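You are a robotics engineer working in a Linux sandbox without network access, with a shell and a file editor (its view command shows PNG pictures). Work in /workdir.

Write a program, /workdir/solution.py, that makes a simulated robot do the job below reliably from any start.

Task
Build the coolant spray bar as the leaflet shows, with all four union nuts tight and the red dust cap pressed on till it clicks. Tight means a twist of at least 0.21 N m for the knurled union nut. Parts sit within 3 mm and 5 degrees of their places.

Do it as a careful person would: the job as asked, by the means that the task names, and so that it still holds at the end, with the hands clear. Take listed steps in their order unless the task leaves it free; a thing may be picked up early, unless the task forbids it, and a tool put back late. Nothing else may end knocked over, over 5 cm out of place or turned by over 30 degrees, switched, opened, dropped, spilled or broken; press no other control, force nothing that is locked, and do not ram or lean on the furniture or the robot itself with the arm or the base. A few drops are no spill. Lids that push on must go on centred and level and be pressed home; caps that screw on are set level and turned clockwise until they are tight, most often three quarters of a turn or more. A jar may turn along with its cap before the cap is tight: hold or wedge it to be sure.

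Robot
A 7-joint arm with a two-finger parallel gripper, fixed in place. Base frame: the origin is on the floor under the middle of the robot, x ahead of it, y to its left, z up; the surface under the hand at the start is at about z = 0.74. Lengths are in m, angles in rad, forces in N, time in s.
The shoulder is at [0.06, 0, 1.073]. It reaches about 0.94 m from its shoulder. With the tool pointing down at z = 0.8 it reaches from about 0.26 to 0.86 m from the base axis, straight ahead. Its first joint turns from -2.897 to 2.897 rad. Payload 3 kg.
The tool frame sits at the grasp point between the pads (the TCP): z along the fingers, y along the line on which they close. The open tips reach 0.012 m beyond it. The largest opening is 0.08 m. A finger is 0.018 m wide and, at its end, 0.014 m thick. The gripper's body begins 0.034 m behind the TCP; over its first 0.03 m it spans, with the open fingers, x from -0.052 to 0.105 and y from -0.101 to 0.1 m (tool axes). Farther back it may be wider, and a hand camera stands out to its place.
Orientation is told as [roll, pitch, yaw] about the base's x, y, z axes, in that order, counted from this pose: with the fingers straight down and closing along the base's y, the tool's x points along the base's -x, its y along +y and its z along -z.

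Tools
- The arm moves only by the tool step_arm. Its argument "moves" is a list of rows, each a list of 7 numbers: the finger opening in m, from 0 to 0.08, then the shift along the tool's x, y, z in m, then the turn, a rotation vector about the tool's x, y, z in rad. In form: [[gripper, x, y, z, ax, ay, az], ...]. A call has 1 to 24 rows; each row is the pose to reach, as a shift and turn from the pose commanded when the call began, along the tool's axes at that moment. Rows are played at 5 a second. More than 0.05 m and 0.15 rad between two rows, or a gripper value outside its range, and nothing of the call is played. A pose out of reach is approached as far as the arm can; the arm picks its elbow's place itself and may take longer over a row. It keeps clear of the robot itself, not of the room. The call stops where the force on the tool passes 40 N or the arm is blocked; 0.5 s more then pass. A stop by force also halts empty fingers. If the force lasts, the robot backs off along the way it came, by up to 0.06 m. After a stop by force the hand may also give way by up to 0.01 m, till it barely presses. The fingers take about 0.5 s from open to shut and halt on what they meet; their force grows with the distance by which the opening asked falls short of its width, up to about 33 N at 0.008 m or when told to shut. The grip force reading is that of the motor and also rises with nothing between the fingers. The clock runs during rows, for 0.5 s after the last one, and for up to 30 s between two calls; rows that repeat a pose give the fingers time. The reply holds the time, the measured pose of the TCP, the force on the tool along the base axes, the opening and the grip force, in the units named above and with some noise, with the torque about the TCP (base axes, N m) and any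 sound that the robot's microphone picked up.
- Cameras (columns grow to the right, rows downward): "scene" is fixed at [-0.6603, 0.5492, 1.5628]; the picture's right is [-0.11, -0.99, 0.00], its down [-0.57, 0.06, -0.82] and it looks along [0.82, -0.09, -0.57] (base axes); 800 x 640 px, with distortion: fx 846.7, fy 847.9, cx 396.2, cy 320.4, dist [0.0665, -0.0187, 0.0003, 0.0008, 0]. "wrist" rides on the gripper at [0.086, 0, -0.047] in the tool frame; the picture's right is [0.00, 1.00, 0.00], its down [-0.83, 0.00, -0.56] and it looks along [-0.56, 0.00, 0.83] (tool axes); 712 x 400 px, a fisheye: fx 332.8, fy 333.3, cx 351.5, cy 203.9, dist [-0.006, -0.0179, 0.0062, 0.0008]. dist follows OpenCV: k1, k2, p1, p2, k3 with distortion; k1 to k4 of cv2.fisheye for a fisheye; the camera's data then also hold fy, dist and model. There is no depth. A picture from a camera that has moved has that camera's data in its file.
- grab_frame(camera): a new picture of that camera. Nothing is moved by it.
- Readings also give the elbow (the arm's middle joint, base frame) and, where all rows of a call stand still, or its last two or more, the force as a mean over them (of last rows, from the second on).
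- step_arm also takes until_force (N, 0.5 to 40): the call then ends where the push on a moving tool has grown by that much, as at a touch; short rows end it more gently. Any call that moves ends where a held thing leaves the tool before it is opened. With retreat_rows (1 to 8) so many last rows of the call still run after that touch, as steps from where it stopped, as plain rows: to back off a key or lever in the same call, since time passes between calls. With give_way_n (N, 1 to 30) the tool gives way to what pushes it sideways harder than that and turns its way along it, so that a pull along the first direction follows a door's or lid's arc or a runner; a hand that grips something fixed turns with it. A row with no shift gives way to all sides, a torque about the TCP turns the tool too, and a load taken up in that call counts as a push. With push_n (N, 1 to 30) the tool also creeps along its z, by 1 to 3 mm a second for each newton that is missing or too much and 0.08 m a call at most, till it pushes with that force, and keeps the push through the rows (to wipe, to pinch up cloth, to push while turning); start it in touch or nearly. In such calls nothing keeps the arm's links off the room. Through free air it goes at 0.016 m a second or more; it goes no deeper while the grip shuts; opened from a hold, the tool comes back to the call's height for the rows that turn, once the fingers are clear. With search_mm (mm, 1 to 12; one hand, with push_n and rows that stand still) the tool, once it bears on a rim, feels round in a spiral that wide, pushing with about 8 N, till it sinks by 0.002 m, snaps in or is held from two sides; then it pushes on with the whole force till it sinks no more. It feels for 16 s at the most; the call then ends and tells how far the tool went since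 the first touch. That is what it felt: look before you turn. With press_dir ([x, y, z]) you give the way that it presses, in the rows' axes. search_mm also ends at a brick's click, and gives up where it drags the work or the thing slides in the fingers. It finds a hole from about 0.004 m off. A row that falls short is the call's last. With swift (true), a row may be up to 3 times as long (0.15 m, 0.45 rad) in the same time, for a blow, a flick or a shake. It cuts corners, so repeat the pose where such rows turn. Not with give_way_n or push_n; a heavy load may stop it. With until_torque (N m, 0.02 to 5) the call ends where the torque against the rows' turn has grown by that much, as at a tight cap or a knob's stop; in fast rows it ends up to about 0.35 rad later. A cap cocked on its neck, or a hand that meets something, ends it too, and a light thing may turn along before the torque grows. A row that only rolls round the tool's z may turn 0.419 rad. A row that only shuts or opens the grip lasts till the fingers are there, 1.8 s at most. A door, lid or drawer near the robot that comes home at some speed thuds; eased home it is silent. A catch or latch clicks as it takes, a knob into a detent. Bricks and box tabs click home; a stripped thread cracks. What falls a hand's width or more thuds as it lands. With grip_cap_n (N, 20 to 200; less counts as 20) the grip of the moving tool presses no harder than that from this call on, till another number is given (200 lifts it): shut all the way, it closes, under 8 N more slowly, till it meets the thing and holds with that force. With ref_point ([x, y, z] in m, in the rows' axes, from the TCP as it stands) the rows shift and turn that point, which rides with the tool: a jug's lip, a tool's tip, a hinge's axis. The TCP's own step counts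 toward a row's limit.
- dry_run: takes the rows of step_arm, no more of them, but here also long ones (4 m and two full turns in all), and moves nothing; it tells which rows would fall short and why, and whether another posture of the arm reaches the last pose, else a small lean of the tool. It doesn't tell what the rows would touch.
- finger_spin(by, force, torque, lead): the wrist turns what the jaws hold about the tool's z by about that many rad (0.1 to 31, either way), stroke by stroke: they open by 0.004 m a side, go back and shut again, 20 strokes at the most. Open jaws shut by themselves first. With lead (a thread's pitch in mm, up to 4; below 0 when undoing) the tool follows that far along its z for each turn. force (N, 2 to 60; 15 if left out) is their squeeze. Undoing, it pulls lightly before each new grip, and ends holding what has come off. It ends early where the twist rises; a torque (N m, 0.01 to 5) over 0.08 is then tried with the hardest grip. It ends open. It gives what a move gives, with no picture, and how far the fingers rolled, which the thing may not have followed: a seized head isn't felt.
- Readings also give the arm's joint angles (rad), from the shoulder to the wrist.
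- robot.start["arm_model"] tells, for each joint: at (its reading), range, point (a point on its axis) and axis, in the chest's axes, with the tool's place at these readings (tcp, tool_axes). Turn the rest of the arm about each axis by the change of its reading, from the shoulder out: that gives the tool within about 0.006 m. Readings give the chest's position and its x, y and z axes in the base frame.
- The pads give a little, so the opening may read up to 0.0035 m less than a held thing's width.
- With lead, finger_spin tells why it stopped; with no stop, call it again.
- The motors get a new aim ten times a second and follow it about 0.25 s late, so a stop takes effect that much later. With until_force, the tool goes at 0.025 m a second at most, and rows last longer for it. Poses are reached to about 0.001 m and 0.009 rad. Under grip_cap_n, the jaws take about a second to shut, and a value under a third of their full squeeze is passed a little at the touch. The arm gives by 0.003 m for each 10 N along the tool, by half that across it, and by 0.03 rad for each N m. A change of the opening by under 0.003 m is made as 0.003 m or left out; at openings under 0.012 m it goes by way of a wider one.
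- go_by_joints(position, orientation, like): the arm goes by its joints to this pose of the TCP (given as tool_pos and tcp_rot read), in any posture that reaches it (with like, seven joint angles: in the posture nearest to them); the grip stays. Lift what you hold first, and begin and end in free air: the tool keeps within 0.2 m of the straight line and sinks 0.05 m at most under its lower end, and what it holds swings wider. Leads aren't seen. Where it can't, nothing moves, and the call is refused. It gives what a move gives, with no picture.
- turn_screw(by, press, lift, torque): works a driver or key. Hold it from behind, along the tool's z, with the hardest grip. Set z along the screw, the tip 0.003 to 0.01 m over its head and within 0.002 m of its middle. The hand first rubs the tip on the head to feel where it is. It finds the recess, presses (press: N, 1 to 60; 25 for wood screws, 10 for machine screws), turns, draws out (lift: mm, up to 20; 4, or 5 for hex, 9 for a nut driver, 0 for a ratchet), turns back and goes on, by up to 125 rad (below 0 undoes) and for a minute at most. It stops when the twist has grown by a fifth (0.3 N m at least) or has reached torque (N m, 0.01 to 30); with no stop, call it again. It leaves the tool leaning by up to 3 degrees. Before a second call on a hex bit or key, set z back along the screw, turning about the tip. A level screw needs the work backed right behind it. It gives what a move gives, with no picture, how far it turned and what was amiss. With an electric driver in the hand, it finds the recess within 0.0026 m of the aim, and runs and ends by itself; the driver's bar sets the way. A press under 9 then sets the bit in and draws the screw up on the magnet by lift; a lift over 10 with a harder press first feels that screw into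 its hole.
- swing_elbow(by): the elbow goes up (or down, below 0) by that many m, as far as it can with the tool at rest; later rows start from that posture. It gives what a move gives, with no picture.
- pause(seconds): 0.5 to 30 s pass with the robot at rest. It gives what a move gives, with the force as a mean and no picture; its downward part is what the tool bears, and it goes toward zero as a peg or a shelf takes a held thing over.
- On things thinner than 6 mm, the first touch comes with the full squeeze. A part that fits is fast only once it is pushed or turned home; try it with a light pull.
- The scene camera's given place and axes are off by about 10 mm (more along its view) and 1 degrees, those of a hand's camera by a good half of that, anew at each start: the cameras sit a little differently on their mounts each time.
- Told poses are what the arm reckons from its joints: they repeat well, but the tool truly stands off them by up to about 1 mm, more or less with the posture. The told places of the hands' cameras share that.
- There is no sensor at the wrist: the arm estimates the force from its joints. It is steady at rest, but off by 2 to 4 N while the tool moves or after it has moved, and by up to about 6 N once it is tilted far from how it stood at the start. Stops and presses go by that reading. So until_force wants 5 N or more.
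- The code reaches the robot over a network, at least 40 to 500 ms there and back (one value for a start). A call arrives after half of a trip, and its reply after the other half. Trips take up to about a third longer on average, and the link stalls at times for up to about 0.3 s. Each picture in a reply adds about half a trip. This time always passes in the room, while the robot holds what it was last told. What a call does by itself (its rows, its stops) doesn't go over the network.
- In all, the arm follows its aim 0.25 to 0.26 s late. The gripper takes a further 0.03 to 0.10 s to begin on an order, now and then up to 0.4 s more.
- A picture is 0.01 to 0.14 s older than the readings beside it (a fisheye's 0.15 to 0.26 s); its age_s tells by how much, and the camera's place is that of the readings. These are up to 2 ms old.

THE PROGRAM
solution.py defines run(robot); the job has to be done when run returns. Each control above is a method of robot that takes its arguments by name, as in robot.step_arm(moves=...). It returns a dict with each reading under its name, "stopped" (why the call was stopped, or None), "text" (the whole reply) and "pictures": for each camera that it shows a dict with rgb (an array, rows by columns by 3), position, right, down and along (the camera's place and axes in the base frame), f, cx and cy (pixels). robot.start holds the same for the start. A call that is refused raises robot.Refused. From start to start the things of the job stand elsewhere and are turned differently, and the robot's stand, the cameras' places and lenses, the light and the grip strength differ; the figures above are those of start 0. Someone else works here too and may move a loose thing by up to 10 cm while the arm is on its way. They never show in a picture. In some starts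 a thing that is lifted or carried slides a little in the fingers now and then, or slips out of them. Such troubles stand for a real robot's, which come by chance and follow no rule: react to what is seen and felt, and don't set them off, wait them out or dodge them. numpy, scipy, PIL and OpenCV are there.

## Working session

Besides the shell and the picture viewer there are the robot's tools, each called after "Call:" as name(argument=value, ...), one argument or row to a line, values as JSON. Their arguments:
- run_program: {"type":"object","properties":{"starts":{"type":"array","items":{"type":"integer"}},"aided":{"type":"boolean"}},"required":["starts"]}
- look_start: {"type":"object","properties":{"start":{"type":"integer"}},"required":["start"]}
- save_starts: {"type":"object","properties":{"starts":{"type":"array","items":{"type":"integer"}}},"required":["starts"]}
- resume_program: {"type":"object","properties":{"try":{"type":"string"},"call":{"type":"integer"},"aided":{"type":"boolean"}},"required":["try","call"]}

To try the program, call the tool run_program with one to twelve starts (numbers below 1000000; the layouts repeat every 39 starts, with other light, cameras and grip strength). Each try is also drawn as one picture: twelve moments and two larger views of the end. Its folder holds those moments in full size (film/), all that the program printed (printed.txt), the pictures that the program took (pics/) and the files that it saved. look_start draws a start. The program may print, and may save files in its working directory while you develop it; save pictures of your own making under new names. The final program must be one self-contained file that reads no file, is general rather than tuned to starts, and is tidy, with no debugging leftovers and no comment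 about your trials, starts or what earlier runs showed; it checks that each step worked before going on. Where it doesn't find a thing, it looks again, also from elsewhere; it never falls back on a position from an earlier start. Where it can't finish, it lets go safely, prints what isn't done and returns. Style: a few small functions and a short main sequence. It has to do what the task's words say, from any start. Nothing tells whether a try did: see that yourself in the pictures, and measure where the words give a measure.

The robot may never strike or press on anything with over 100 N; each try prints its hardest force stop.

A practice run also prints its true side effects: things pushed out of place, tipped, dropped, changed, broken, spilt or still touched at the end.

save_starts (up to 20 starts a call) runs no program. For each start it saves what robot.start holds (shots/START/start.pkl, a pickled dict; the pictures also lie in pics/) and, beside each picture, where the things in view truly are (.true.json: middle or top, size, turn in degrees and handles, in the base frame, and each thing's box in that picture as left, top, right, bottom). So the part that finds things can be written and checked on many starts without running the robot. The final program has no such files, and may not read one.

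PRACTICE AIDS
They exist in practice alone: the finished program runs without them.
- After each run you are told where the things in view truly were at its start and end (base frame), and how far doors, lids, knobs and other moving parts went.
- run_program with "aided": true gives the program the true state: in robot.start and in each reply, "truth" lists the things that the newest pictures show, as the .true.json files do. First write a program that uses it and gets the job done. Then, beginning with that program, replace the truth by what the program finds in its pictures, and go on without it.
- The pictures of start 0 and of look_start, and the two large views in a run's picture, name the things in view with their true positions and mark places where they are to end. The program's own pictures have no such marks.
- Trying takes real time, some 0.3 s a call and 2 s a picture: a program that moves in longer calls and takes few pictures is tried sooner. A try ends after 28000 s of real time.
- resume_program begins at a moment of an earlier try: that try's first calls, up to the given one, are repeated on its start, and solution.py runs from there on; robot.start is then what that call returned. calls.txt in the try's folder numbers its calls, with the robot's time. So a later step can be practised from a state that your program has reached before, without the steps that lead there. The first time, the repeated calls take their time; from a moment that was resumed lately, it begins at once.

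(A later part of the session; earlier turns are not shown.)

```bash
cd /workdir; cat src/g_plan.py src/h_survey.py
```

```text
# ---------------------------------------------------------------- keeping clear

def box_skin(low, high, spacing):
    counts = np.ceil(np.subtract(high, low) / spacing).astype(int) + 1
    points = grid(*map(np.linspace, low, high, counts))
    return points[((points == low) | (points == high)).any(1)] * MM


LOOSE_TOP = BENCH + 0.068
FINGER_SKIN = np.vstack([box_skin(*FINGER[0], 5), box_skin(*FINGER[1], 10)])
HAND_SKIN = np.vstack([box_skin(*box, spacing) for box, spacing in zip(HAND, (11, 11, 12, 25))])


def distance_to(points, pose, size):
    """Signed distances to a box (three sizes) or a cylinder (two sizes) that stands at the pose."""
    x, y, z = np.moveaxis(to_local([np.float32(a) for a in pose], points), -1, 0)
    sides = [np.hypot(x, y)] if len(size) == 2 else [x, y]
    beyond = [abs(a) - float(extent) / 2 for a, extent in zip([*sides, z - float(size[-1]) / 2], size)]
    return np.sqrt(sum(np.maximum(a, 0) ** 2 for a in beyond)) + np.minimum(np.max(beyond, 0), 0)


def near_any(spot, others, distance):
    return any(np.linalg.norm(spot - other) < distance for other in others)


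def box_pieces(pose, size, count=4):
    """A box as clouds of corner points, cut small because the lens bends long edges."""
    corners = grid([0, 1], [0, 1], [0, count])
    return [to_world(pose, ((corners + cell) / count - [0.5, 0.5, 0]) * size)
            for cell in grid(range(count), range(count), [0])]


class Bench:
    """What is known to stand on the bench."""

    def __init__(self):
        self.top, self.clutter = None, np.ones(MAP_SHAPE, np.float32)
        self.bar, self.leaflet, self.boards = None, None, []
        self.loose, self.stacks = [], [[] for _ in PORTS]
        self.home, self.done = None, set()

    def move_bar(self, pose):
        for part in self.fitted:
            part.pose = compose(pose, relative(self.bar, part.pose))
        self.bar = pose

    @property
    def fitted(self):
        return [part for stack in self.stacks for part in stack]

    @property
    def strays(self):
        """The loose parts that lie up on the bar."""
        return [part for part in self.loose if part.floor > BENCH + BLOCK_SIZE[2] - 0.004]

    def perched(self, port):
        """The loose parts that lie on top of the port."""
        top = to_world(self.bar, PORTS[port])
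        return [part for part in self.loose if part.middle[2] > top[2] and near_any(part.middle[:2], [top[:2]], 0.02)]

    def ground(self, places):
        """For each place, the height of the surface on which a loose part would rest."""
        heights = np.full(places.shape[:-1], BENCH)
        for pose, size in self.solids(self.loose)[1:]:
            top = pose[0][2] + size[-1]
            heights = np.maximum(heights, top * (distance_to(np.insert(places, 2, top - MM, -1), pose, size) < 0))
        return heights

    def floors(self, spot):
        return np.unique(self.ground(spot + grid([-0.004, 0.004], [-0.004, 0.004])))

    def leaflet_clouds(self):
        """The leaflet and the base of its stand."""
        along, up = np.meshgrid(np.linspace(-0.51, 0.51, 9), np.linspace(-0.01, 1.01, 6))
        sheet = to_world(self.leaflet, np.dstack([along, up, up]) * LEAFLET_SIZE)
        base = to_world(self.leaflet, np.dstack([along, 1.5 * up, 0 * up]) * LEAFLET_SIZE)
        return [side[i:i + 2, k:k + 2].reshape(-1, 3) for side in (sheet, base) for i, k in np.ndindex(5, 8)]

    def port_clouds(self):
        ports = [to_world(self.bar, port + SHAPES["port"].rims[0]) for port in PORTS]
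        return ports + [part.cloud for part in self.fitted]

    def solids(self, skip=()):
        """All things as boxes and cylinders (pose, size), the leaflet first."""
        lean = about(0, -np.arctan2(*LEAFLET_SIZE[1:]))
        slab = compose(self.leaflet, (lean @ [0, 0.085, -0.05], lean))
        solids = [(slab, [LEAFLET_SIZE[0] + 0.01, 0.18, np.hypot(*LEAFLET_SIZE[1:]) + 0.06])]
        solids += [(board, BOARD_SIZE) for board in self.boards]
        if "bar" not in skip:
            solids += [(self.bar, PLATE_SIZE), (self.bar, BLOCK_SIZE)]
            solids += [(compose(self.bar, (port * [1, 1, 0], np.eye(3))), [0.022, port[2]]) for port in PORTS]
        return solids + [(part.pose, part.size) for part in self.loose + self.fitted if part not in skip]

    def gaps(self, points, skip=(), within=0.03):
        """The distance from each point to the nearest thing, up to a limit."""
        points = np.float32(points)
        heights = points[..., 2] - BENCH
        to_clutter = np.maximum(map_at(self.clutter, points[..., :2]), heights - 0.04)
        gaps = np.minimum(np.minimum(heights, within), to_clutter)
        for pose, size in self.solids(skip):
            middle = np.float32(to_world(pose, UP * size[-1] / 2))
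            near = np.square(points - middle).sum(-1) < (np.linalg.norm(size) / 2 + within) ** 2
            gaps[near] = np.minimum(gaps[near], distance_to(points[near], pose, size))
        return gaps


def hand_points(stances, opening, load):
    fingers = [(FINGER_SKIN + [0, opening / 2, 0]) * [1, side, 1] for side in (-1, 1)]
    return stances[:, None, :3] + np.vstack([HAND_SKIN, *fingers, *load]) @ attitude(stances[:, 3:]).swapaxes(1, 2)


def room_for(arm, bench, stances, opening, skip=(), load=(), cramped=False):
    """For each stance, how far the hand and its load stay from things, and the joints from their limits."""
    joints, joint_room = arm.kinematics.solve(stances)
    gap, fine = np.full(len(stances), -1.0), (joint_room > 0.15) | cramped
    if fine.any():
        hand = bench.gaps(hand_points(stances[fine], opening, load), skip)
        hand[:, :len(HAND_SKIN)] -= 0.002
        links = arm.kinematics.forward(joints[fine])[2]
        forearm = bench.gaps(np.linspace(links[:, 3], links[:, 5], 6, axis=1), within=0.12) - 0.085
        gap[fine] = np.minimum(hand.min(1), forearm.min(1))
    return gap, joint_room


def headroom(stances, opening, load=()):
    """How far the hand and its load are above all that may lie loose."""
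    return hand_points(stances, opening, load)[..., 2].min(1) - LOOSE_TOP


def route_to(arm, bench, goal):
    """The corners of a low, clear route that goes up, across and down; a load is kept away from the bench's edge."""
    turning, opening = np.linspace(arm.stance, goal, 12), max(arm.opening, arm.width)
    load = [arm.held.cloud[::3]] if arm.held else []
    lowest = max((turning[:, 2] - headroom(turning, opening, load)).max(), min(arm.stance[2], goal[2]))
    ends = np.array([arm.stance, arm.stance, goal, goal])
    outward = np.maximum(0.18 - map_at(bench.top, ends[None, :, :2])[0], 0)
    detours = grid([0, 0.012, 0.025, 0.04, 0.06, 0.09, 0.13, 0.2], [-0.08] * bool(load) + [0, 0.05, 0.1, 0.18])
    for margin in (0.017, 0.006):
        for rise, inward in sorted(detours, key=lambda detour: 3 * detour[0] + detour[1]):
            corners, reach = ends.copy(), np.maximum(reach_of(ends) + np.minimum(-inward, outward), 0.35)
            corners[:, 2] = np.maximum(ends[:, 2], lowest + rise)
            corners[1:3, :3] = polar(bearing_of(ends), reach, corners[:, 2])[1:3]
            rows = rows_through(corners, 0.014)
            gap, joint_room = room_for(arm, bench, rows, opening, load=load, cramped=True)
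            under_way = np.linalg.norm((rows - arm.stance) * [1, 1, 1, 0.2, 0.2, 0.2], axis=1) > 0.04
            if gap.min() > margin and (joint_room[under_way] > 0.15).all():
                return [*corners, goal]
    return None


def travel(arm, bench, goal):
    """Goes to the goal stance, slowly when it carries a part."""
    for attempt in range(3):
        if arm.flipped:
            arm.unflip()
        corners = route_to(arm, bench, goal)
        if corners and arm.follow(corners, 0.016 if arm.held else 0.035) and (attempt or not arm.flipped):
            arm.lift_elbow()
            return
    arm.snags.append(goal)
    raise Trouble("there is no clear way")


def vantage(arm, bench, point, distance, seen_from, pitches):
    """A stance that aims the camera at the point, from a side that the earlier views do not cover."""
    angles = grid([0], pitches, np.linspace(-np.pi, np.pi, 18, endpoint=False))
    rotations = attitude(angles)
    sights = rotations @ CAMERA[1][:, 2]
    near = [part for part in bench.loose if part.holds(point[:2])]
    open_sight = bench.gaps(point - sights[:, None] * np.linspace(0.008, 0.06, 9)[:, None], near).min(1)
    for distance in distance * np.array([1, 1.15, 1.3, 1.7, 2.2]):
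        stances = stance_of(point - distance * sights - rotations @ CAMERA[0], rotations)
        gap, joint_room = room_for(arm, bench, stances, arm.opening)
        likeness = np.max([sights @ unit(point - view.pose[0]) for view in seen_from] or [0 * gap], 0)
        effort = abs(stances[:, 3:] - arm.stance[3:]).sum(1) + 3 * abs(angles[:, 1])
        cost = 4 * np.maximum(likeness, 0.5) + 0.1 * effort - 250 * np.minimum(open_sight, 0.01)
        cost += 3 * arm.misgivings(stances)
        fine = (gap > 0.013) & (joint_room > 0.3) & (headroom(stances, arm.opening) > 0)
        if fine.any():
            return stances[fine][cost[fine].argmin()]
    raise Trouble("there is no place to look from")


def look_at(arm, bench, point, distance, seen_from=(), pitches=(-0.3, 0, 0.3)):
    travel(arm, bench, vantage(arm, bench, point, distance, seen_from, pitches))
    return arm.look()


def look_round(arm, bench, point, distance, count=2):
    views = []
    for _ in range(count):
        views.append(look_at(arm, bench, point, distance, views))
    return views

# ---------------------------------------------------------------- looking round

PATCH = 0.045


def pan(arm, bearings, reach=0.46, height=1.1):
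    """Pictures from high above the near side of the bench."""
    if arm.stance[2] < 1:
        arm.follow([raised(arm.stance, max(0.9 - arm.stance[2], 0))])
        arm.follow([np.r_[polar(bearing_of(arm.stance), min(reach_of(arm.stance), 0.66), 0.95), 0, 0, arm.stance[5]]])
    views = []
    for bearing in sorted(bearings, reverse=bool(bearing_of(arm.stance) > np.mean(bearings))):
        if arm.flipped:
            arm.unflip()
        way = np.linspace(bearing, bearing_of(arm.stance), 1 + int(abs(bearing - bearing_of(arm.stance))), False)
        arm.follow([np.r_[polar(step, reach, height), 0, 0, step] for step in way[::-1]])
        arm.lift_elbow()
        views.append(arm.look())
    return views


def find_bar(arm, bench):
    """Pans wider and wider till the bar is in sight."""
    views, ahead = [], bearing_of(arm.stance)
    for sweep in ([-25, 0, 25], [-50, 50], [-75, 75]):
        views += pan(arm, ahead + np.radians(sweep))
        bar, mount, fit = calibrate(views, bar_guesses(views), arm.mount)
        if fit > 0.33:
            bench.move_bar(bar)
            arm.mount = mount
            return
    raise Trouble("the bar is not in sight")


def study_bar(arm, bench, far_views):
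    """Looks at the bar from all sides, which also tells how the camera sits on the hand."""
    views = []
    for distance, pitch in zip([0.32, 0.26, 0.2] + [0.16] * 5, [0.15, -0.15, 0, -0.45, 0.45, 0, -0.45, 0.45]):
        views.append(look_at(arm, bench, bench.bar[0] + UP * 0.04, distance, views[-3:], [pitch]))
        bar, arm.mount, fit = calibrate(views + far_views, [place_of(bench.bar)], arm.mount)
        bench.move_bar(bar)
    if fit < 0.42 or min(edge_hits([view], bar_outline, bar).mean() for view in views) < 0.2:
        arm.mount = np.zeros(6)
        raise Trouble("the bar is not where it seemed to be")


def find_furniture(bench, views):
    (leaflet, leaflet_fit), boards = find_leaflet(views), find_boards(views)
    if min(leaflet_fit, boards[-1][1]) < 0.3:
        raise Trouble("the leaflet or a board is not in sight")
    bench.leaflet, bench.boards = flat_pose(*leaflet), [flat_pose(*place) for place, _ in boards]
    bench.top = find_bench_top(views)


def standing_out(view, bench):
    """The view narrowed to the free bench top and to any stray on the bar, and its pixels that may show a part."""
    view = view.without(bench.leaflet_clouds() + bench.port_clouds())
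    bar = view.covered(box_pieces(bench.bar, PLATE_SIZE) + box_pieces(bench.bar, BLOCK_SIZE))
    stray = bar & view.clear & (view.colour["brass"] | view.colour["deep blue"])
    stray = cv2.morphologyEx(np.uint8(stray), cv2.MORPH_OPEN, np.ones((4, 4)))
    ground = view.on_plane(np.dstack(np.indices(view.light.shape)[::-1]), BENCH)[..., :2]
    view.clear &= (map_at(bench.top, ground) > 0.006) & ~bar | (cv2.dilate(stray, np.ones((15, 15))) > 0)
    boards = view.covered([piece for board in bench.boards for piece in box_pieces(board, BOARD_SIZE)])
    usual = np.where(boards, view.light, np.median(view.light[boards]) if boards.any() else 0)
    bright = view.light > 1.2 * cv2.medianBlur(np.uint8(np.clip(usual, 20, 255)), 91) + 6
    coloured = view.colour["blue"] | view.colour["brass"] | view.colour["red"]
    return view, np.where(bar, stray > 0, coloured | ~view.colour["green"] & (~boards | bright))


def find_blobs(views, masks, bench):
    """A map of what stands out a little above the ground."""
    share = top_view(views, masks, bench.ground(MAP_PLACES) - BENCH + 0.008)
    rims = cv2.findContours(np.uint8((share > 0.55) & (bench.top > 0)), cv2.RETR_EXTERNAL, cv2.CHAIN_APPROX_NONE)[0]
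    return cv2.drawContours(np.zeros(MAP_SHAPE, np.uint8), rims, -1, 1, -1)


def find_spots(views, masks, bench):
    """Places within reach where something small seems to lie, the plainest first."""
    bulk = cv2.GaussianBlur(np.float32(find_blobs(views, masks, bench) * (bench.clutter > 0.006)), (0, 0), 1.3)
    peaks = (bulk > 0.25) & (bulk == cv2.dilate(bulk, np.ones((5, 5)))) & (reach_of(MAP_PLACES) < 0.93)
    return list(MAP_PLACES[peaks][np.argsort(-bulk[peaks])])


def find_clutter(views, masks, bench):
    """A map of the distance to anything too large to be a part."""
    disc = cv2.getStructuringElement(cv2.MORPH_ELLIPSE, (11, 11))
    large = cv2.morphologyEx(find_blobs(views, masks, bench), cv2.MORPH_OPEN, disc)
    return CELL * np.minimum(cv2.distanceTransform(1 - large, cv2.DIST_L2, 5), 100)


def name_spot(views, bench, spot):
    """The part that lies at the spot, if there is one."""
    floors = bench.floors(spot)
    patch = [np.r_[spot, 0] + grid([-0.012, 0.012], [-0.012, 0.012], [min(floors), max(floors) + 0.015])]
    shares = colour_shares(views, patch).max(0)
    groups = [KINDS[colour] for colour, share in zip(KINDS, shares) if share > 0.03]
    parts = [identify(views, kinds, spot, floors) for kinds in groups]
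    if max([part.fit for part in parts] or [1]) < 0.45:
        leaning = [identify(views, kinds, spot, floors, True) for kinds in groups]
        parts += [part for part in leaning if part.fit > max(0.4, *(1.25 * other.fit for other in parts))]
    return max((part for part in parts if part.fit > GOOD_FIT), key=lambda part: part.evidence, default=None)


def recognise(views, bench, centre):
    """The parts that close views show round the centre."""
    views, masks = zip(*(standing_out(view, bench) for view in views))
    found, tried = [], []
    while len(tried) < 12:
        rest = [view.without([part.cloud for part in found]) for view in views]
        spots = [spot for spot in find_spots(rest, masks, bench) + [centre]
                 if np.linalg.norm(spot - centre) < PATCH + 0.015 and not near_any(spot, tried, 0.007)]
        if not spots:
            break
        tried.append(spots[0])
        if not any(part.holds(spots[0]) for part in found):
            part = name_spot(rest, bench, spots[0])
            found += [part] if part and not any(other.holds(part.middle[:2]) for other in found) else []
    return found


def inspect(arm, bench, centre):
    """Looks closely at a patch of the bench from two sides and notes the parts in it anew."""
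    views = look_round(arm, bench, np.r_[centre, max(bench.floors(centre)) + 0.01], 0.15)
    found = [part for part in recognise(views, bench, centre) if near_any(part.middle[:2], [centre], PATCH + 0.01)]
    bench.loose = found + [part for part in bench.loose if np.linalg.norm(part.middle[:2] - centre) > PATCH
                           and not any(other.holds(part.middle[:2]) for other in found)]


def search_bench(arm, bench, aside=0.0):
    """Looks over the whole bench and then closely at all that is not accounted for."""
    bearings = bearing_of(bench.bar[0]) + np.radians([-40, -20, 0, 20, 40]) + aside
    views = pan(arm, bearings, 0.42, 1.05) + pan(arm, bearings, 0.66, 1.05)
    views += look_round(arm, bench, bench.bar[0] + 0.04 * UP, 0.22, 4 * any(bench.stacks))
    views, masks = zip(*(standing_out(view, bench) for view in views))
    bench.clutter = find_clutter(views, masks, bench)
    spots, seen = find_spots(views, masks, bench), []
    bench.loose = [part for part in bench.loose if near_any(part.middle[:2], spots, 0.02)]
    spots = find_spots([view.without([part.cloud for part in bench.loose]) for view in views], masks, bench)
    for spot in sorted(spots, key=lambda spot: abs(bearing_of(spot) - bearing_of(arm.stance))):
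        if not near_any(spot, seen, PATCH - 0.01) and not any(part.holds(spot) for part in bench.loose):
            inspect(arm, bench, spot)
            seen.append(spot)


def is_missing(bench, kind):
    return sum(part.kind == kind for part in bench.loose + bench.fitted) < sum(kind in stack for stack in STACKS)


def take_stock(arm, bench, kinds):
    """Searches till all parts of these kinds are accounted for, three times at most."""
    for aside in (0, 0.15, -0.15):
        if any(is_missing(bench, kind) for kind in kinds):
            search_bench(arm, bench, aside)


def survey(arm, bench):
    find_bar(arm, bench)
    views = pan(arm, bearing_of(bench.bar[0]) + np.radians([-40, -20, 0, 20, 40]))
    find_furniture(bench, views)
    study_bar(arm, bench, views)
    find_furniture(bench, views)
```

```bash
cd /workdir; cat src/i_grasp.py src/k_main.py
```

```text
# ---------------------------------------------------------------- choosing grasps

# The stretch of each part that the pads may hold, and the opening that this reads.
WAIST = {"valve": (0.013, 0.022), "strainer": (0.013, 0.022), "tail": (0.014, 0.034), "jet": (0.0065, 0.0205),
         "nut": (0.004, 0.018), "cap": (0.002, 0.018)}
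WIDTH = {"valve": 0.017, "strainer": 0.017, "tail": 0.011, "jet": 0.011, "nut": 0.029, "cap": 0.016}
# Heights of a part's foot above the top of its port: where it meets what it goes into, and where it comes to rest.
ENTRY = {"valve": 0.0, "strainer": 0.0, "tail": 0.009, "jet": 0.009, "nut": 0.03, "cap": 0.048}
SEAT = {"valve": -0.013, "strainer": -0.013, "tail": 0.005, "jet": 0.005, "nut": -0.0025, "cap": 0.034}
THREAD = 0.0055
# How far above a part's foot the fingertips have to stay as it goes in.
FREE_END = {"valve": 0.014, "strainer": 0.014, "tail": 0.012, "jet": 0.0072, "nut": 0.009, "cap": 0.004}
PAD = grid([-9, 9], [0], [-6, 12]) * MM
SPARE = 0.001
PLAY = 0.008


@dataclass
class Move:
    """The stances in which a part is taken and let go: on a floor, or without one at its port. No width: a nudge."""
    part: Part
    width: float
    pick: np.ndarray
    place: np.ndarray
    floor: float = None


def held_pose(hold):
    """A hold is the place of a part's foot in the tool frame, and the tool's pitch against the part."""
    return hold[:3], FINGERS_DOWN @ about(1, -hold[3])


def hold_of(pose):
    return np.r_[pose[0], np.arctan2(pose[1][0, 2], -pose[1][2, 2])]


def stances_for(foot, yaws, tilt, hold):
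    """The stances, one for each heading, in which the held part has its foot there and that tilt."""
    rotations = attitude(grid([0], [tilt + hold[3]], yaws))
    return stance_of(foot - rotations @ hold[:3], rotations)


def seated(bench, kind, port, lower=0.0):
    """The part as it is to sit at the port."""
    return Part(kind, (to_world(bench.bar, PORTS[port] + (SEAT[kind] - lower) * UP), np.eye(3)), STEM[kind])


def destination(bench, kind, port):
    """The seated part, with a floor under which the fingertips must not reach."""
    return Part(kind, seated(bench, kind, port).pose, FREE_END[kind] - SPARE)


def headings(part):
    """The headings of the hand that close the fingers level and across the part, by the tilt that it has for them."""
    tilt, azimuth = np.arccos(np.clip(part.axis[2], -1, 1)), np.arctan2(part.axis[1], part.axis[0])
    if np.sin(tilt) < 0.1:
        return {tilt: ALL_ROUND}
    return {tilt: [azimuth], -tilt: [azimuth + np.pi]}


def pad_place(kind, lean, ends):
    """The hold that grips the longest stretch and keeps the pads off the floors, and that length."""
    rotation, (low, high) = about(1, lean) @ FINGERS_DOWN, WAIST[kind]
    places = grid(np.arange(-14, 14.1, 0.5), [0], np.arange(-12, 45, 0.5)) * MM
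    x, _, z = ((np.outer(np.linspace(low, high, 15), UP) - places[:, None]) @ rotation).T
    depth = np.minimum(0.009 - abs(x), 0.009 - abs(z - 0.003))
    length = np.clip(depth / 0.0025, 0, 1).mean(0) * (high - low)
    merit, corners = length - 0.15 * np.hypot(x[7], z[7] - 0.003), places[:, None] + PAD @ rotation.T
    if kind in ("jet", "tail"):
        over_flange = corners[..., 2].min(1) - FLANGE[-1][1] * MM
        merit -= 1.3 * np.maximum(0.003 - over_flange, 0) + (over_flange < 0.0008)
    for part, tilt in ends:
        merit[part.pose[0][2] + (corners @ about(1, tilt)[2]).min(1) < part.floor + SPARE - 1e-5] = -1
    best = merit.argmax()
    return np.r_[-places[best] @ rotation, lean], length[best] * (merit[best] > -0.5)


def strain(arm, bench, stances, width, skip=()):
    """How awkward each stance is for the hand round a part of that width; infinite where it cannot be taken."""
    gap, joint_room = room_for(arm, bench, stances, width + PLAY, skip)
    cost, fine = 0.05 * abs(stances[:, 5] - arm.stance[5]) + 4 * arm.misgivings(stances), gap > 0.0003
    if fine.any():
        gap = room_for(arm, bench, raised(stances[fine], 0.005), width + PLAY, skip)[0]
        joint_room = np.minimum(joint_room[fine], arm.kinematics.solve(raised(stances[fine], 0.07))[1] + 0.1)
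        cost[fine] += np.clip(0.005 - gap, 0, 0.01) / MM + 15 * np.maximum(0.4 - joint_room, 0)
    return np.where(fine, cost, np.inf)


def edgeways(stances):
    """How much the gap between the fingers points at the bench's near edge, should a part jump out through it."""
    return 0.5 * np.cos(stances[:, 5] - bearing_of(stances)) ** 2


def plan_move(arm, bench, part, goal, limit, skip=()):
    """The easiest way, with a cost under the limit, to take the part to the goal in one grasp."""
    starts, ends, options, best = headings(part), headings(goal), [], None
    for first, last, pitch in grid(list(starts), list(ends), np.radians(np.arange(-40, 57, 4))):
        final = (pitch - first + last + np.pi) % (2 * np.pi) - np.pi
        if -1.0 < final < 1.35:
            options.append((pitch ** 2 + (2 if final < 0 else 1.2) * final ** 2, first, last, pitch - first))
    for cost, first, last, lean in sorted(options):
        if cost >= limit:
            break
        hold, length = pad_place(part.kind, lean, [(part, first), (goal, last)])
        cost, stances = cost + (0.5 * max(0.007 - length, 0) / MM if length > 0.002 else np.inf), []
        for end, yaws, tilt in ((part, starts[first], first), (goal, ends[last], last)):
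            if cost < limit:
                choice = stances_for(end.pose[0], yaws, tilt, hold)
                costs = strain(arm, bench, choice, WIDTH[part.kind], [part, *skip])
                costs += edgeways(choice) * (end is goal and part.kind in ("jet", "tail"))
                cost, stances = cost + costs.min(), stances + [choice[costs.argmin()]]
        if cost < limit:
            best, limit = Move(part, WIDTH[part.kind], *stances, None if goal.sunk else goal.floor), cost
    return best


def free_spots(bench, near, count=5):
    """Places (floor, x, y) well within reach that have room for a part and the hand round it."""
    spots = MAP_PLACES[::4, ::4][bench.top[::4, ::4] > 0.05]
    spots, ring = spots[abs(reach_of(spots) - 0.56) < 0.12], 0.045 * about(2, ALL_ROUND)[..., 0]
    spots = spots[np.ptp(bench.ground(spots[:, None] + 0.75 * ring[:, :2]), 1) < MM]
    floors = bench.ground(spots)
    around = np.c_[spots, floors + 0.012][:, None] + np.vstack([ring / 2, ring, 2.2 * ring + 0.035 * UP])
    cost = np.linalg.norm(spots - near, axis=1) + 40 * (0.012 - bench.gaps(around, within=0.012)).max(1)
    cost += 2 * np.maximum(0.18 - map_at(bench.top, spots[None])[0], 0)
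    for _ in range(count):
        best = cost.argmin()
        yield floors[best], *spots[best]
        cost += np.linalg.norm(spots - spots[best], axis=1) < 0.05


def plan_detour(arm, bench, part, port, limit):
    """A move that lays the part down in a place from which it can reach the port."""
    if not plan_move(arm, bench, part, part, limit):
        return None
    tilts = np.radians([0] if part.axis[2] > 0.5 else [LYING[part.kind], 100])
    goal = destination(bench, part.kind, port)
    for floor, x, y in free_spots(bench, part.middle[:2]):
        for tilt, aside in grid(tilts, np.radians([75, -75, 40, -40, 105, -105, 0] if tilts[0] else [0])):
            azimuth = bearing_of(np.array([x, y])) + aside
            left, settled = (Part(part.kind, rest_pose(part.kind, floor, x, y, azimuth, t)) for t in (tilt, tilts[0]))
            move = plan_move(arm, bench, part, left, limit)
            if move and plan_move(arm, bench, settled, goal, 7, [part, *bench.stacks[port]]):
                return move


def rough_grasps(arm, bench, part):
    """Grasps (cost, width, stance) that close level on the part from any side, be it across, aslant or endwise."""
    middle = to_world(part.pose, UP * np.mean(WAIST[part.kind]))
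    holds = grid(np.linspace(-6, 6, 5) * MM, [0], np.linspace(3, 9, 3) * MM, np.radians(np.arange(-27, 55, 9)))
    for yaw in ALL_ROUND + np.arctan2(part.axis[1], part.axis[0]):
        closing = about(2, yaw)[:, 1]
        extent, aslant = (part.cloud - middle) @ closing, np.arcsin(min(abs(closing @ part.axis), 1))
        centre = middle + closing * (extent.max() + extent.min()) / 2
        stances = np.vstack([stances_for(centre, [yaw], 0, hold) for hold in holds])
        costs = strain(arm, bench, stances, np.ptp(extent), [part]) + 2 * holds[:, 3] ** 2
        costs += 150 * np.hypot(holds[:, 0], holds[:, 2] - 3 * MM) + aslant + 1.5 * np.sin(2 * aslant)
        yield costs.min(), np.ptp(extent), stances[costs.argmin()]


def plan_shift(arm, bench, part, limit):
    """A move that takes the part as it lies to a place where it is easier to get at."""
    cost, width, pick = min(rough_grasps(arm, bench, part), key=lambda grasp: grasp[0])
    tool = pick[:3], attitude(pick[3:])
    lowest = min(part.floor - part.sunk, to_world(tool, PAD)[:, 2].min() - SPARE)
    hold = np.r_[to_local(tool, np.r_[part.middle[:2], lowest]), pick[4]]
    for floor, x, y in free_spots(bench, part.middle[:2], 5 * (cost < limit)):
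        stances = stances_for([x, y, floor], ALL_ROUND, 0, hold)
        costs = strain(arm, bench, stances, width, [part])
        if costs.min() < limit:
            return Move(part, width, pick, stances[costs.argmin()], floor)


def plan_nudge(arm, bench, part):
    """A push with the closed fingertips that brings a part which cannot be grasped nearer and into the open."""
    holds, options = grid([0], [0], [FINGERTIP], np.radians([-18, 0, 18, 32])), [(np.inf, None)]
    for way in about(2, ALL_ROUND)[..., 0]:
        track = part.cloud[::4, None] * [1, 1, 0] + np.outer([0.01, 0.02, 0.03], way) + UP * (part.floor + 0.012)
        crowding = (0.012 - bench.gaps(track, [part], 0.012)).max(0)
        if crowding.max() < 0.012 and np.allclose(bench.ground(track[..., :2]), part.floor, atol=MM):
            behind = np.r_[part.middle[:2], part.floor] - way * (((part.middle - part.cloud) @ way).max() + 0.025)
            starts = np.vstack([stances_for(behind + UP * (0.002 + 0.009 * abs(np.sin(hold[3]))), ALL_ROUND, 0, hold)
                                for hold in holds])
            ends = starts + np.r_[0.04 * way, 0, 0, 0]
            costs = strain(arm, bench, starts, -PLAY) + strain(arm, bench, ends, -PLAY, [part])
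            costs += 100 * reach_of(track[:, -1].mean(0)) + 300 * crowding[-1]
            options.append((costs.min(), Move(part, 0, starts[costs.argmin()], ends[costs.argmin()], part.floor)))
    return min(options, key=lambda option: option[0])[1]


def moves_for(arm, bench, parts, kind, port):
    """Moves that bring one of the parts nearer to the port or out of the way, the simplest first; None for no move."""
    goal, skip = destination(bench, kind, port), bench.stacks[port] * (kind != "nut")
    for limit in (7.5, 14):
        yield from (plan_move(arm, bench, part, goal, limit, skip) for part in parts if part.kind == kind)
        yield from (plan_detour(arm, bench, part, port, limit) for part in parts if part.kind == kind)
        for part in (part for part in parts if limit > 10 or not plan_move(arm, bench, part, part, limit)):
            near = sorted(bench.loose, key=lambda other: np.linalg.norm(other.middle - part.middle))
            yield from (plan_shift(arm, bench, other, limit) for other in near
                        if np.linalg.norm(other.middle - part.middle) < 0.05)


def next_move(arm, bench, kind, port):
    """The next move towards seating a part of the kind; what lies on the bar goes first, while there is room."""
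    parts = [part for part in bench.loose if part.kind == kind]
    parts.sort(key=lambda part: (part.fit < 0.4, -part.axis[2]))
    groups = [bench.perched(port)] if bench.perched(port) else [bench.strays, parts]
    moves = [moves_for(arm, bench, group, kind, port) for group in groups]
    nudges = (plan_nudge(arm, bench, part) for part in groups[-1] if part.fit > 0.4 and not part.sunk)
    return next(filter(None, chain(*moves, nudges)), None)

# ---------------------------------------------------------------- the job

def place(arm, bench, kind, port):
    """Seats a part of the kind at the port, after any moves that this needs first."""
    arm.clicked = False
    if kind == "nut" and not is_seated(arm, bench, bench.stacks[port][-1], port):
        raise Trouble(f"the {bench.stacks[port][-1].kind} does not stand upright")
    for _ in range(4):
        take_stock(arm, bench, [kind])
        move = next_move(arm, bench, kind, port)
        if not move:
            bench.loose = [part for part in bench.loose if part.kind != kind]
            break
        if not move.width:
            nudge(arm, bench, move)
        elif move.floor:
            pick(arm, bench, move)
            put_down(arm, bench, move.place, move.floor)
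        else:
            pick(arm, bench, move)
            insert(arm, bench, move, port)
            bench.stacks[port].append(seated(bench, kind, port))
            if not is_seated(arm, bench, bench.stacks[port][-1], port):
                raise Trouble(f"the {kind} is not seated")
            return
    raise Trouble(f"there is no {kind} that can be taken")


def prepare(arm, bench, *_):
    """Finds everything, and draws the bar nearer if a port is out of reach."""
    survey(arm, bench)
    take_stock(arm, bench, WIDTH)
    bench.home = bench.home or bench.bar
    for _ in range(2):
        if reach_of(to_world(bench.bar, PORTS)).max() > 0.792 and not any(bench.stacks):
            drag_bar(arm, bench, berth_for(bench, bench.home))
            survey(arm, bench)


STEPS = ([(prepare, "body", 0), (place, "valve", 0)] + [(place, "strainer", port) for port in (1, 2, 3)]
         + [(place, "tail", 0)] + [(place, "jet", port) for port in (1, 2, 3)]
         + [(action, "nut", port) for action in (place, tighten) for port in range(4)]
         + [(place, "cap", 0), (press, "cap", 0)])


def steps_left(bench):
    return [step for step in STEPS if step not in bench.done]


def back_off(arm, bench):
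    """Lifts the hand and lays down whatever is in the fingers."""
    if not arm.held and arm.opening < arm.width - 0.003:
        arm.grip(min(arm.width + PLAY, WIDE_OPEN))
    arm.shift(UP * max(0.88 - arm.stance[2], 0.01), 0.008)
    if arm.held and arm.width > 0.005:
        floor, x, y = next(free_spots(bench, arm.stance[:2]))
        stances = stances_for([x, y, floor + 0.02], ALL_ROUND, 0, np.zeros(4))
        put_down(arm, bench, stances[strain(arm, bench, stances, arm.width).argmin()], floor)
    arm.held, arm.opening = None, WIDE_OPEN


def review(arm, bench, port):
    """Notes which of the port's parts are really in place, from the top down."""
    stack = bench.stacks[port]
    captive = 3 * ((place, "nut", port) in bench.done)
    while True:
        for kind in STACKS[port][len(stack):][:1]:
            if is_missing(bench, kind):
                find_perched(arm, bench, kind, port)
        if len(stack) <= captive or bench.perched(port) or is_seated(arm, bench, stack[-1], port):
            break
        bench.done.discard((place, stack.pop().kind, port))
    bench.done |= {(place, part.kind, port) for part in stack}


def work(arm, bench):
    """Does the steps in their order; a step that goes wrong is tried again, a few times."""
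    failures, upset = Counter(), None
    while steps_left(bench) and max(failures.values(), default=0) < 8:
        action, kind, port = step = steps_left(bench)[0]
        try:
            if upset is not None:
                back_off(arm, bench)
            if upset is None or action is prepare:
                action(arm, bench, kind, port)
                bench.done.add(step)
            else:
                review(arm, bench, upset)
                upset = None
        except (Trouble, ValueError, cv2.error, arm.robot.Refused) as trouble:
            print(f"port {port + 1}: {trouble}")
            failures[step] += 1
            upset = port
            if isinstance(trouble, BarMoved):
                bench.done.discard(STEPS[0])


def run(robot):
    arm, bench = Arm(robot), Bench()
    work(arm, bench)
    with suppress(Trouble, robot.Refused):
        back_off(arm, bench)
    arm.opening = WIDE_OPEN
    arm.shift(UP * 0.08)
    for action, kind, port in steps_left(bench):
        print(f"not done: {action.__name__} the {kind} (port {port + 1})")
```

```bash
cd /workdir; cat src/j_steps.py
```

```text
# ---------------------------------------------------------------- handling a part

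def above(arm, stance, opening):
    """The stance lifted till the hand and its load are over all that may lie loose."""
    return raised(stance, max(0.02, -headroom(stance[None], opening, [arm.held.cloud] if arm.held else [])[0]))


def refit(view, part):
    """The resting part, moved a little to where the view shows it."""
    tilt, azimuth = np.arccos(np.clip(part.axis[2], -1, 1)), np.arctan2(part.axis[1], part.axis[0])

    def pose_of(x):
        return rest_pose(part.kind, part.floor - part.sunk, *x, tilt)

    place = align([view], part.outline, pose_of, [*part.middle[:2], azimuth], [MM, MM, 0.05], (6, 4, 3, 2))
    return weigh([view], Part(part.kind, pose_of(place), part.sunk))


def find_in_hand(view, held):
    """The held part, in the tool frame, as the view shows it; it may have slid down or turned between the pads.

    One view tells little about distance and lean, so the simplest change that explains the picture is preferred."""
    known = held_pose(hold_of(held.pose) * [1, 0, 1, 1])
    pivot = to_world(known, UP * np.clip(to_local(known, 0.003 * UP)[2], *WAIST[held.kind]))
    across, down = unit(np.cross([0, 1, 0], pivot - CAMERA[0])), unit(-view.tool[1][2] * [1, 0, 1])
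    down = down if abs(down @ across) > 0.35 else across

    def moved(way, slide, aside, lean):
        pose = compose((pivot + slide * way + [0, aside, 0], about(1, lean)), (known[0] - pivot, known[1]))
        return Part(held.kind, compose(view.tool, pose))

    def fit(way, start, give=0.002):
        x = align([view], held.outline, lambda x: moved(way, *x).pose, start, [MM, 0.3 * MM, give], (4, 3, 2, 2))
        return weigh([view], moved(way, *x))

    def likeliest(leans, count):
        starts = grid(np.arange(-3, 15) * MM, [0], np.radians(leans))
        return sorted(starts, key=lambda x: best_shift([view], moved(down, *x), np.zeros((1, 3)))[0])[-count:]

    fits = [(0, moved(across, 0, 0, 0))] + [(part.evidence, part) for part in [fit(across, np.zeros(3))]]
    fits += [(0.8 * part.evidence - 2, part) for part in (fit(down, x) for x in likeliest([0], 3))]
    if max(part.fit for _, part in fits) < 0.36:
        turned = (fit(down, x, 0.1) for x in likeliest(range(-56, 57, 7), 4))
        fits += [(0.5 * part.evidence - 2, part) for part in turned]
    best = max(fits, key=lambda entry: entry[0])[1]
    return Part(held.kind, relative(view.tool, best.pose), fit=best.fit)


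def pick(arm, bench, move):
    """Checks that the part is still there, takes it and lifts it."""
    part, arm.opening = move.part, WIDE_OPEN
    travel(arm, bench, above(arm, move.pick, WIDE_OPEN))
    seen = refit(arm.look().without([other.cloud for other in bench.loose if other is not part]), part)
    bench.loose.remove(part)
    if seen.fit < 0.2 or np.linalg.norm(seen.middle - part.middle) > 0.004:
        inspect(arm, bench, part.middle[:2])
        raise Trouble(f"the {part.kind} is not where it was")
    stance = stance_of(*compose(seen.pose, relative(rest_like(part, seen), (move.pick[:3], attitude(move.pick[3:])))))
    stance[5] = move.pick[5] + (stance[5] - move.pick[5] + np.pi) % (2 * np.pi) - np.pi
    arm.grip(move.width + PLAY)
    top = raised(stance, arm.stance[2] - stance[2])
    arm.settle(top, 0.0006)
    arm.lower(stance[2] + 0.008, 9, 0.004)
    if arm.lower(stance[2], 7) < 0.002:
        arm.grip(0.0)
    if arm.opening or not (0.005 if move.floor else move.width - 0.0025) < arm.width < move.width + 0.0025:
        arm.grip(move.width + PLAY)
        arm.shift(UP * (top[2] - arm.stance[2]))
        arm.snags.append(move.pick)
        inspect(arm, bench, part.middle[:2])
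        raise Trouble(f"the fingers missed the {part.kind}")
    arm.held = Part(part.kind, relative(arm.pose, seen.pose))
    if arm.shift(0.02 * UP, 0.005):
        raise Trouble(f"the {part.kind} did not come up")


def rest_like(part, other):
    """The part's pose, spun about its axis to be most like the other's."""
    spin = other.pose[1].T @ part.pose[1]
    return part.pose[0], part.pose[1] @ about(2, -np.arctan2(spin[1, 0] - spin[0, 1], spin[0, 0] + spin[1, 1]))


def put_down(arm, bench, stance, floor):
    """Lowers the held part to the floor under the stance and lets go of it."""
    top = above(arm, stance, arm.width)
    travel(arm, bench, top)
    spot = to_world(arm.pose, arm.held.middle)[:2]
    height = arm.stance[2] - (headroom(arm.stance[None], arm.width, [arm.held.cloud])[0] + LOOSE_TOP - floor) + 0.0007
    arm.lower(height + 0.008, 9, 0.004)
    arm.lower(height, 6)
    let_go(arm, top[2] - height)
    inspect(arm, bench, spot)


def let_go(arm, lift):
    arm.grip(arm.width + PLAY)
    arm.held = None
    arm.shift(UP * lift, 0.008)
    arm.opening = WIDE_OPEN


def nudge(arm, bench, move):
    """Pushes the part along its floor with the closed fingertips, and finds it anew."""
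    arm.opening, top = 0.0, above(arm, move.pick, 0.0)
    travel(arm, bench, top)
    arm.settle(top, 0.001)
    arm.lower(move.pick[2] + 0.008, 9, 0.004)
    if arm.lower(move.pick[2], 7) < 0.002:
        arm.shift((move.place - move.pick)[:3], 0.002, until_force=8)
    arm.shift(UP * (top[2] - arm.stance[2]), 0.008)
    arm.opening = WIDE_OPEN
    arm.snags.append(move.pick)
    inspect(arm, bench, move.part.middle[:2] + (move.place - move.pick)[:2] / 2)


def locate_port(view, bench, port):
    """How far this view puts the port from its noted place; the arm's reckoning is a little off in every posture."""
    view = view.without([part.cloud for part in bench.fitted])

    def pose_of(x):
        return bench.bar[0] + x[:3], about(2, x[3]) @ bench.bar[1]

    pose = pose_of(align([view], bar_outline, pose_of, np.zeros(4), [0.3 * MM] * 3 + [0.002], (6, 4, 3, 2)))
    hits = edge_hits([view], bar_outline, pose)
    if hits.sum() < 0.2 * len(hits):
        raise BarMoved("the bar is not where it was")
    return to_world(pose, PORTS[port]) - to_world(bench.bar, PORTS[port])


def locate_seated(view, part, shift, spread):
    """How far the view puts the seated part from its noted place, and how well it fits there (0 to 1)."""
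    def pose_of(x):
        return part.pose[0] + x, part.pose[1]

    found = align([view], part.outline, pose_of, shift, np.multiply(spread, MM), (5, 3, 2, 2))
    fit = weigh([view], Part(part.kind, pose_of(found), part.sunk)).fit
    return found, fit * (np.linalg.norm(found - shift) < 0.002)


def is_seated(arm, bench, part, port):
    """Whether the part sits at the port: plainly in one view, or fairly in views from three sides."""
    views, fits = [], []
    for _ in range(3):
        near = np.linalg.norm(arm.pose[0] - part.middle) < 0.08 and not views
        views.append(arm.look() if near else look_at(arm, bench, part.middle, 0.14, views))
        fits.append(locate_seated(views[-1], part, locate_port(views[-1], bench, port), (0.4, 0.4, 1))[1])
        if fits[-1] > 0.44:
            return True
    return min(fits) > 0.34


def find_perched(arm, bench, kind, port):
    """Looks for a part that has missed its seat, or jumped from it, and is still on top of the port."""
    seat = seated(bench, kind, port)
    views = look_round(arm, bench, seat.middle, 0.14)
    floors = seat.pose[0][2] + np.arange(0, ENTRY[kind] - SEAT[kind] + MM, 0.004)
    parts = [identify(views, [kind], seat.middle[:2], floors, leaning) for leaning in (False, True)]
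    bench.loose += sorted((part for part in parts if part.fit > 0.33), key=lambda part: part.evidence)[-1:]


def take_aim(arm, bench, port):
    """The stance that seats the held part, from a look at it and at the port."""
    view, kind = arm.look(), arm.held.kind
    held = arm.held = find_in_hand(view, arm.held)
    view = view.without([to_world(arm.pose, held.cloud)])
    shift = locate_port(view, bench, port)
    if kind in ("nut", "cap"):
        found, fit = locate_seated(view, bench.stacks[port][1], shift, (0.4, 0.4, 0.05))
        shift = found if fit > 0.33 else shift
    stance = stances_for(seated(bench, kind, port).pose[0] + shift, [arm.stance[5]], 0, hold_of(held.pose))[0]
    stance[5] = arm.stance[5]
    if room_for(arm, bench, raised(stance, 0.002)[None], arm.width + PLAY, bench.stacks[port])[0][0] < 0:
        raise Trouble(f"the {kind} has slid too far in the fingers")
    return stance


def insert(arm, bench, move, port):
    """Brings the held part over the port and lowers it to its seat, feeling for the hole where it has to."""
    kind = move.part.kind
    depth = ENTRY["cap" if (kind, port) == ("nut", 0) else kind] - SEAT[kind]
    travel(arm, bench, raised(move.place, depth + 0.014))
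    for _ in range(3):
        seat = take_aim(arm, bench, port)
        hover, before = raised(seat, depth + 0.007), arm.stance
        arm.settle(hover, 0.00035)
        if np.linalg.norm((hover - before) * [1, 1, 0, 0.03, 0.03, 0]) < 0.002:
            break
    height = seat[2] + (0.006 if kind == "cap" else 0.0005)
    left = arm.lower(height, 6)
    if left > 0.0018:
        arm.play(np.zeros((3, 3)), push_n=6, search_mm=3.5, press_dir=(-UP @ arm.pose[1]).tolist())
        left = arm.lower(height, 6)
    if left > 0.0018:
        arm.snags.append(move.place)
        raise Trouble(f"the {kind} does not go in")
    let_go(arm, 0.035)


def hover_upright(arm, bench, port, stance):
    """Goes over the stance at the port and corrects it by a look."""
    travel(arm, bench, raised(stance, 0.035))
    stance[:2] += locate_port(arm.look(), bench, port)[:2]
    arm.settle(raised(stance, 0.035), 0.0005)


def spin_range(arm, bench, port):
    """The stance at the nut from which the hand has most room to turn clockwise, and how far it may turn."""
    step, top = np.radians(5), to_world(bench.bar, PORTS[port])
    stances = stances_for(top + UP * 0.0165, np.arange(72) * step, 0, np.zeros(4))
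    stances = stances[np.argsort(-stances[:, 5])]
    costs = strain(arm, bench, stances, WIDTH["nut"], bench.stacks[port])
    costs += np.cos(stances[:, 5] - place_of(bench.bar)[2] + np.pi / 2) ** 2
    for count in (22, 16, 10):
        sums = np.lib.stride_tricks.sliding_window_view(costs, count + 1).sum(1)
        if np.isfinite(sums.min()):
            return stances[sums.argmin()], count * step
    raise Trouble("there is no room to turn the nut")


def wind(arm, yaw, **guards):
    """Turns the hand clockwise to the yaw, following the thread; tells whether a rise in the twist ended it."""
    angles = np.linspace(0, yaw - arm.stance[5], 16)[1:, None]
    stopped = arm.play(angles * UP * 0.0003, angles * UP, **guards)
    if stopped and "torque" not in stopped:
        raise Trouble("the hand was stopped while turning the nut")
    return bool(stopped)


def stroke(arm, start, sweep):
    """Turns the nut with the hardest grip and goes back open; tells whether the twist passed the mark for tight."""
    arm.settle(start, 0.0007)
    arm.grip(0.0)
    tight = wind(arm, start[5] - sweep, until_torque=1.1 * NUT_TORQUE)
    if tight:
        wind(arm, start[5] - sweep)
    arm.grip(WIDTH["nut"] + PLAY)
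    arm.follow([start])
    return tight


def tighten(arm, bench, kind, port):
    """Runs the nut down, and turns on for a good while after the twist has passed the mark."""
    arm.opening, strokes = WIDTH["nut"] + PLAY, []
    start, sweep = spin_range(arm, bench, port)
    hover_upright(arm, bench, port, start)
    if arm.lower(start[2], 8, 0.003) > 0.002:
        raise Trouble("the fingers cannot get round the nut")
    while len(strokes) * sweep < (42 if sum(strokes[-6:]) >= 4 else 70):
        strokes.append(stroke(arm, start, sweep))
    let_go(arm, 0.04)
    nut = seated(bench, kind, port, THREAD)
    if sum(strokes[-8:]) < 3 or not is_seated(arm, bench, nut, port):
        raise Trouble("the nut does not get tight")
    bench.stacks[port][2] = nut


def press(arm, bench, kind, port):
    """Presses on the cap with the closed fingertips, harder and harder, and listens for the click."""
    arm.opening, cap = 0.0, bench.stacks[port][-1]
    stances = stances_for(cap.pose[0] + UP * (cap.shape.height + FINGERTIP), ALL_ROUND, 0, np.zeros(4))
    stance = stances[strain(arm, bench, stances, 0.0, bench.stacks[port]).argmin()]
    hover_upright(arm, bench, port, stance)
    arm.lower(stance[2] + 0.003, 6)
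    for _ in range(20):
        if arm.shift(-0.0015 * UP, 0.0003) or arm.reply["contact_force"][2] > (12 if arm.clicked else 28):
            break
    arm.shift(UP * 0.06, 0.008)
    arm.grip(WIDE_OPEN)
    if not (arm.clicked and is_seated(arm, bench, cap, port)):
        raise Trouble("the cap does not click")


def berth_for(bench, home):
    """The pose near home, with a free way to it, that brings the bar's ports well within reach; the least move."""
    rim, options = box_skin(-PLATE_SIZE * [500, 500, -1000], PLATE_SIZE * [500, 500, 1000], 8), []
    steps = np.radians([0, -1, 1, -2, 2])
    for length, aside, spin in grid([0.015, 0.025, 0.035, 0.044], 20 * steps, 12 * steps):
        pose = home[0] - about(2, bearing_of(home[0]) + aside)[:, 0] * length, about(2, spin) @ home[1]
        way = [(bench.bar[0] + share * (pose[0] - bench.bar[0]), about(2, share * spin) @ home[1])
               for share in (0.33, 0.67, 1)]
        crowding = 0.008 - bench.gaps(np.array([to_world(halt, rim) for halt in way]), ["bar"], 0.008).min()
        beyond = max(reach_of(to_world(pose, PORTS)).max() - 0.775, 0)
        options.append((10 * beyond + 30 * crowding + length + 0.1 * abs(spin), pose))
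    return min(options, key=lambda option: option[0])[1]


def drag_bar(arm, bench, berth):
    """Takes the bar by its middle and slides it to the berth."""
    arm.opening = 0.06
    stances = stances_for(bench.bar[0] + UP * 0.032, place_of(bench.bar)[2] + np.array([0, np.pi]), 0, np.zeros(4))
    gap, joint_room = room_for(arm, bench, stances, arm.opening)
    if gap.max() < 0.002:
        raise Trouble("there is no room to take hold of the bar")
    stance = stances[np.argmax(joint_room * (gap >= 0.002))]
    travel(arm, bench, raised(stance, 0.06))
    arm.settle(raised(stance, 0.06), 0.001)
    if arm.lower(stance[2], 9, 0.004) < 0.003:
        arm.grip(0.0)
        shares = np.linspace(0, 1, 17)[1:, None]
        twist = Rotation.from_matrix(berth[1] @ bench.bar[1].T).as_rotvec()
        arm.play(shares * (berth[0] - bench.bar[0]) * [1, 1, 0] + 0.003 * UP, shares * twist)
        arm.lower(stance[2] - 0.001, 6)
        bench.move_bar(berth)
    let_go(arm, 0.07)
```

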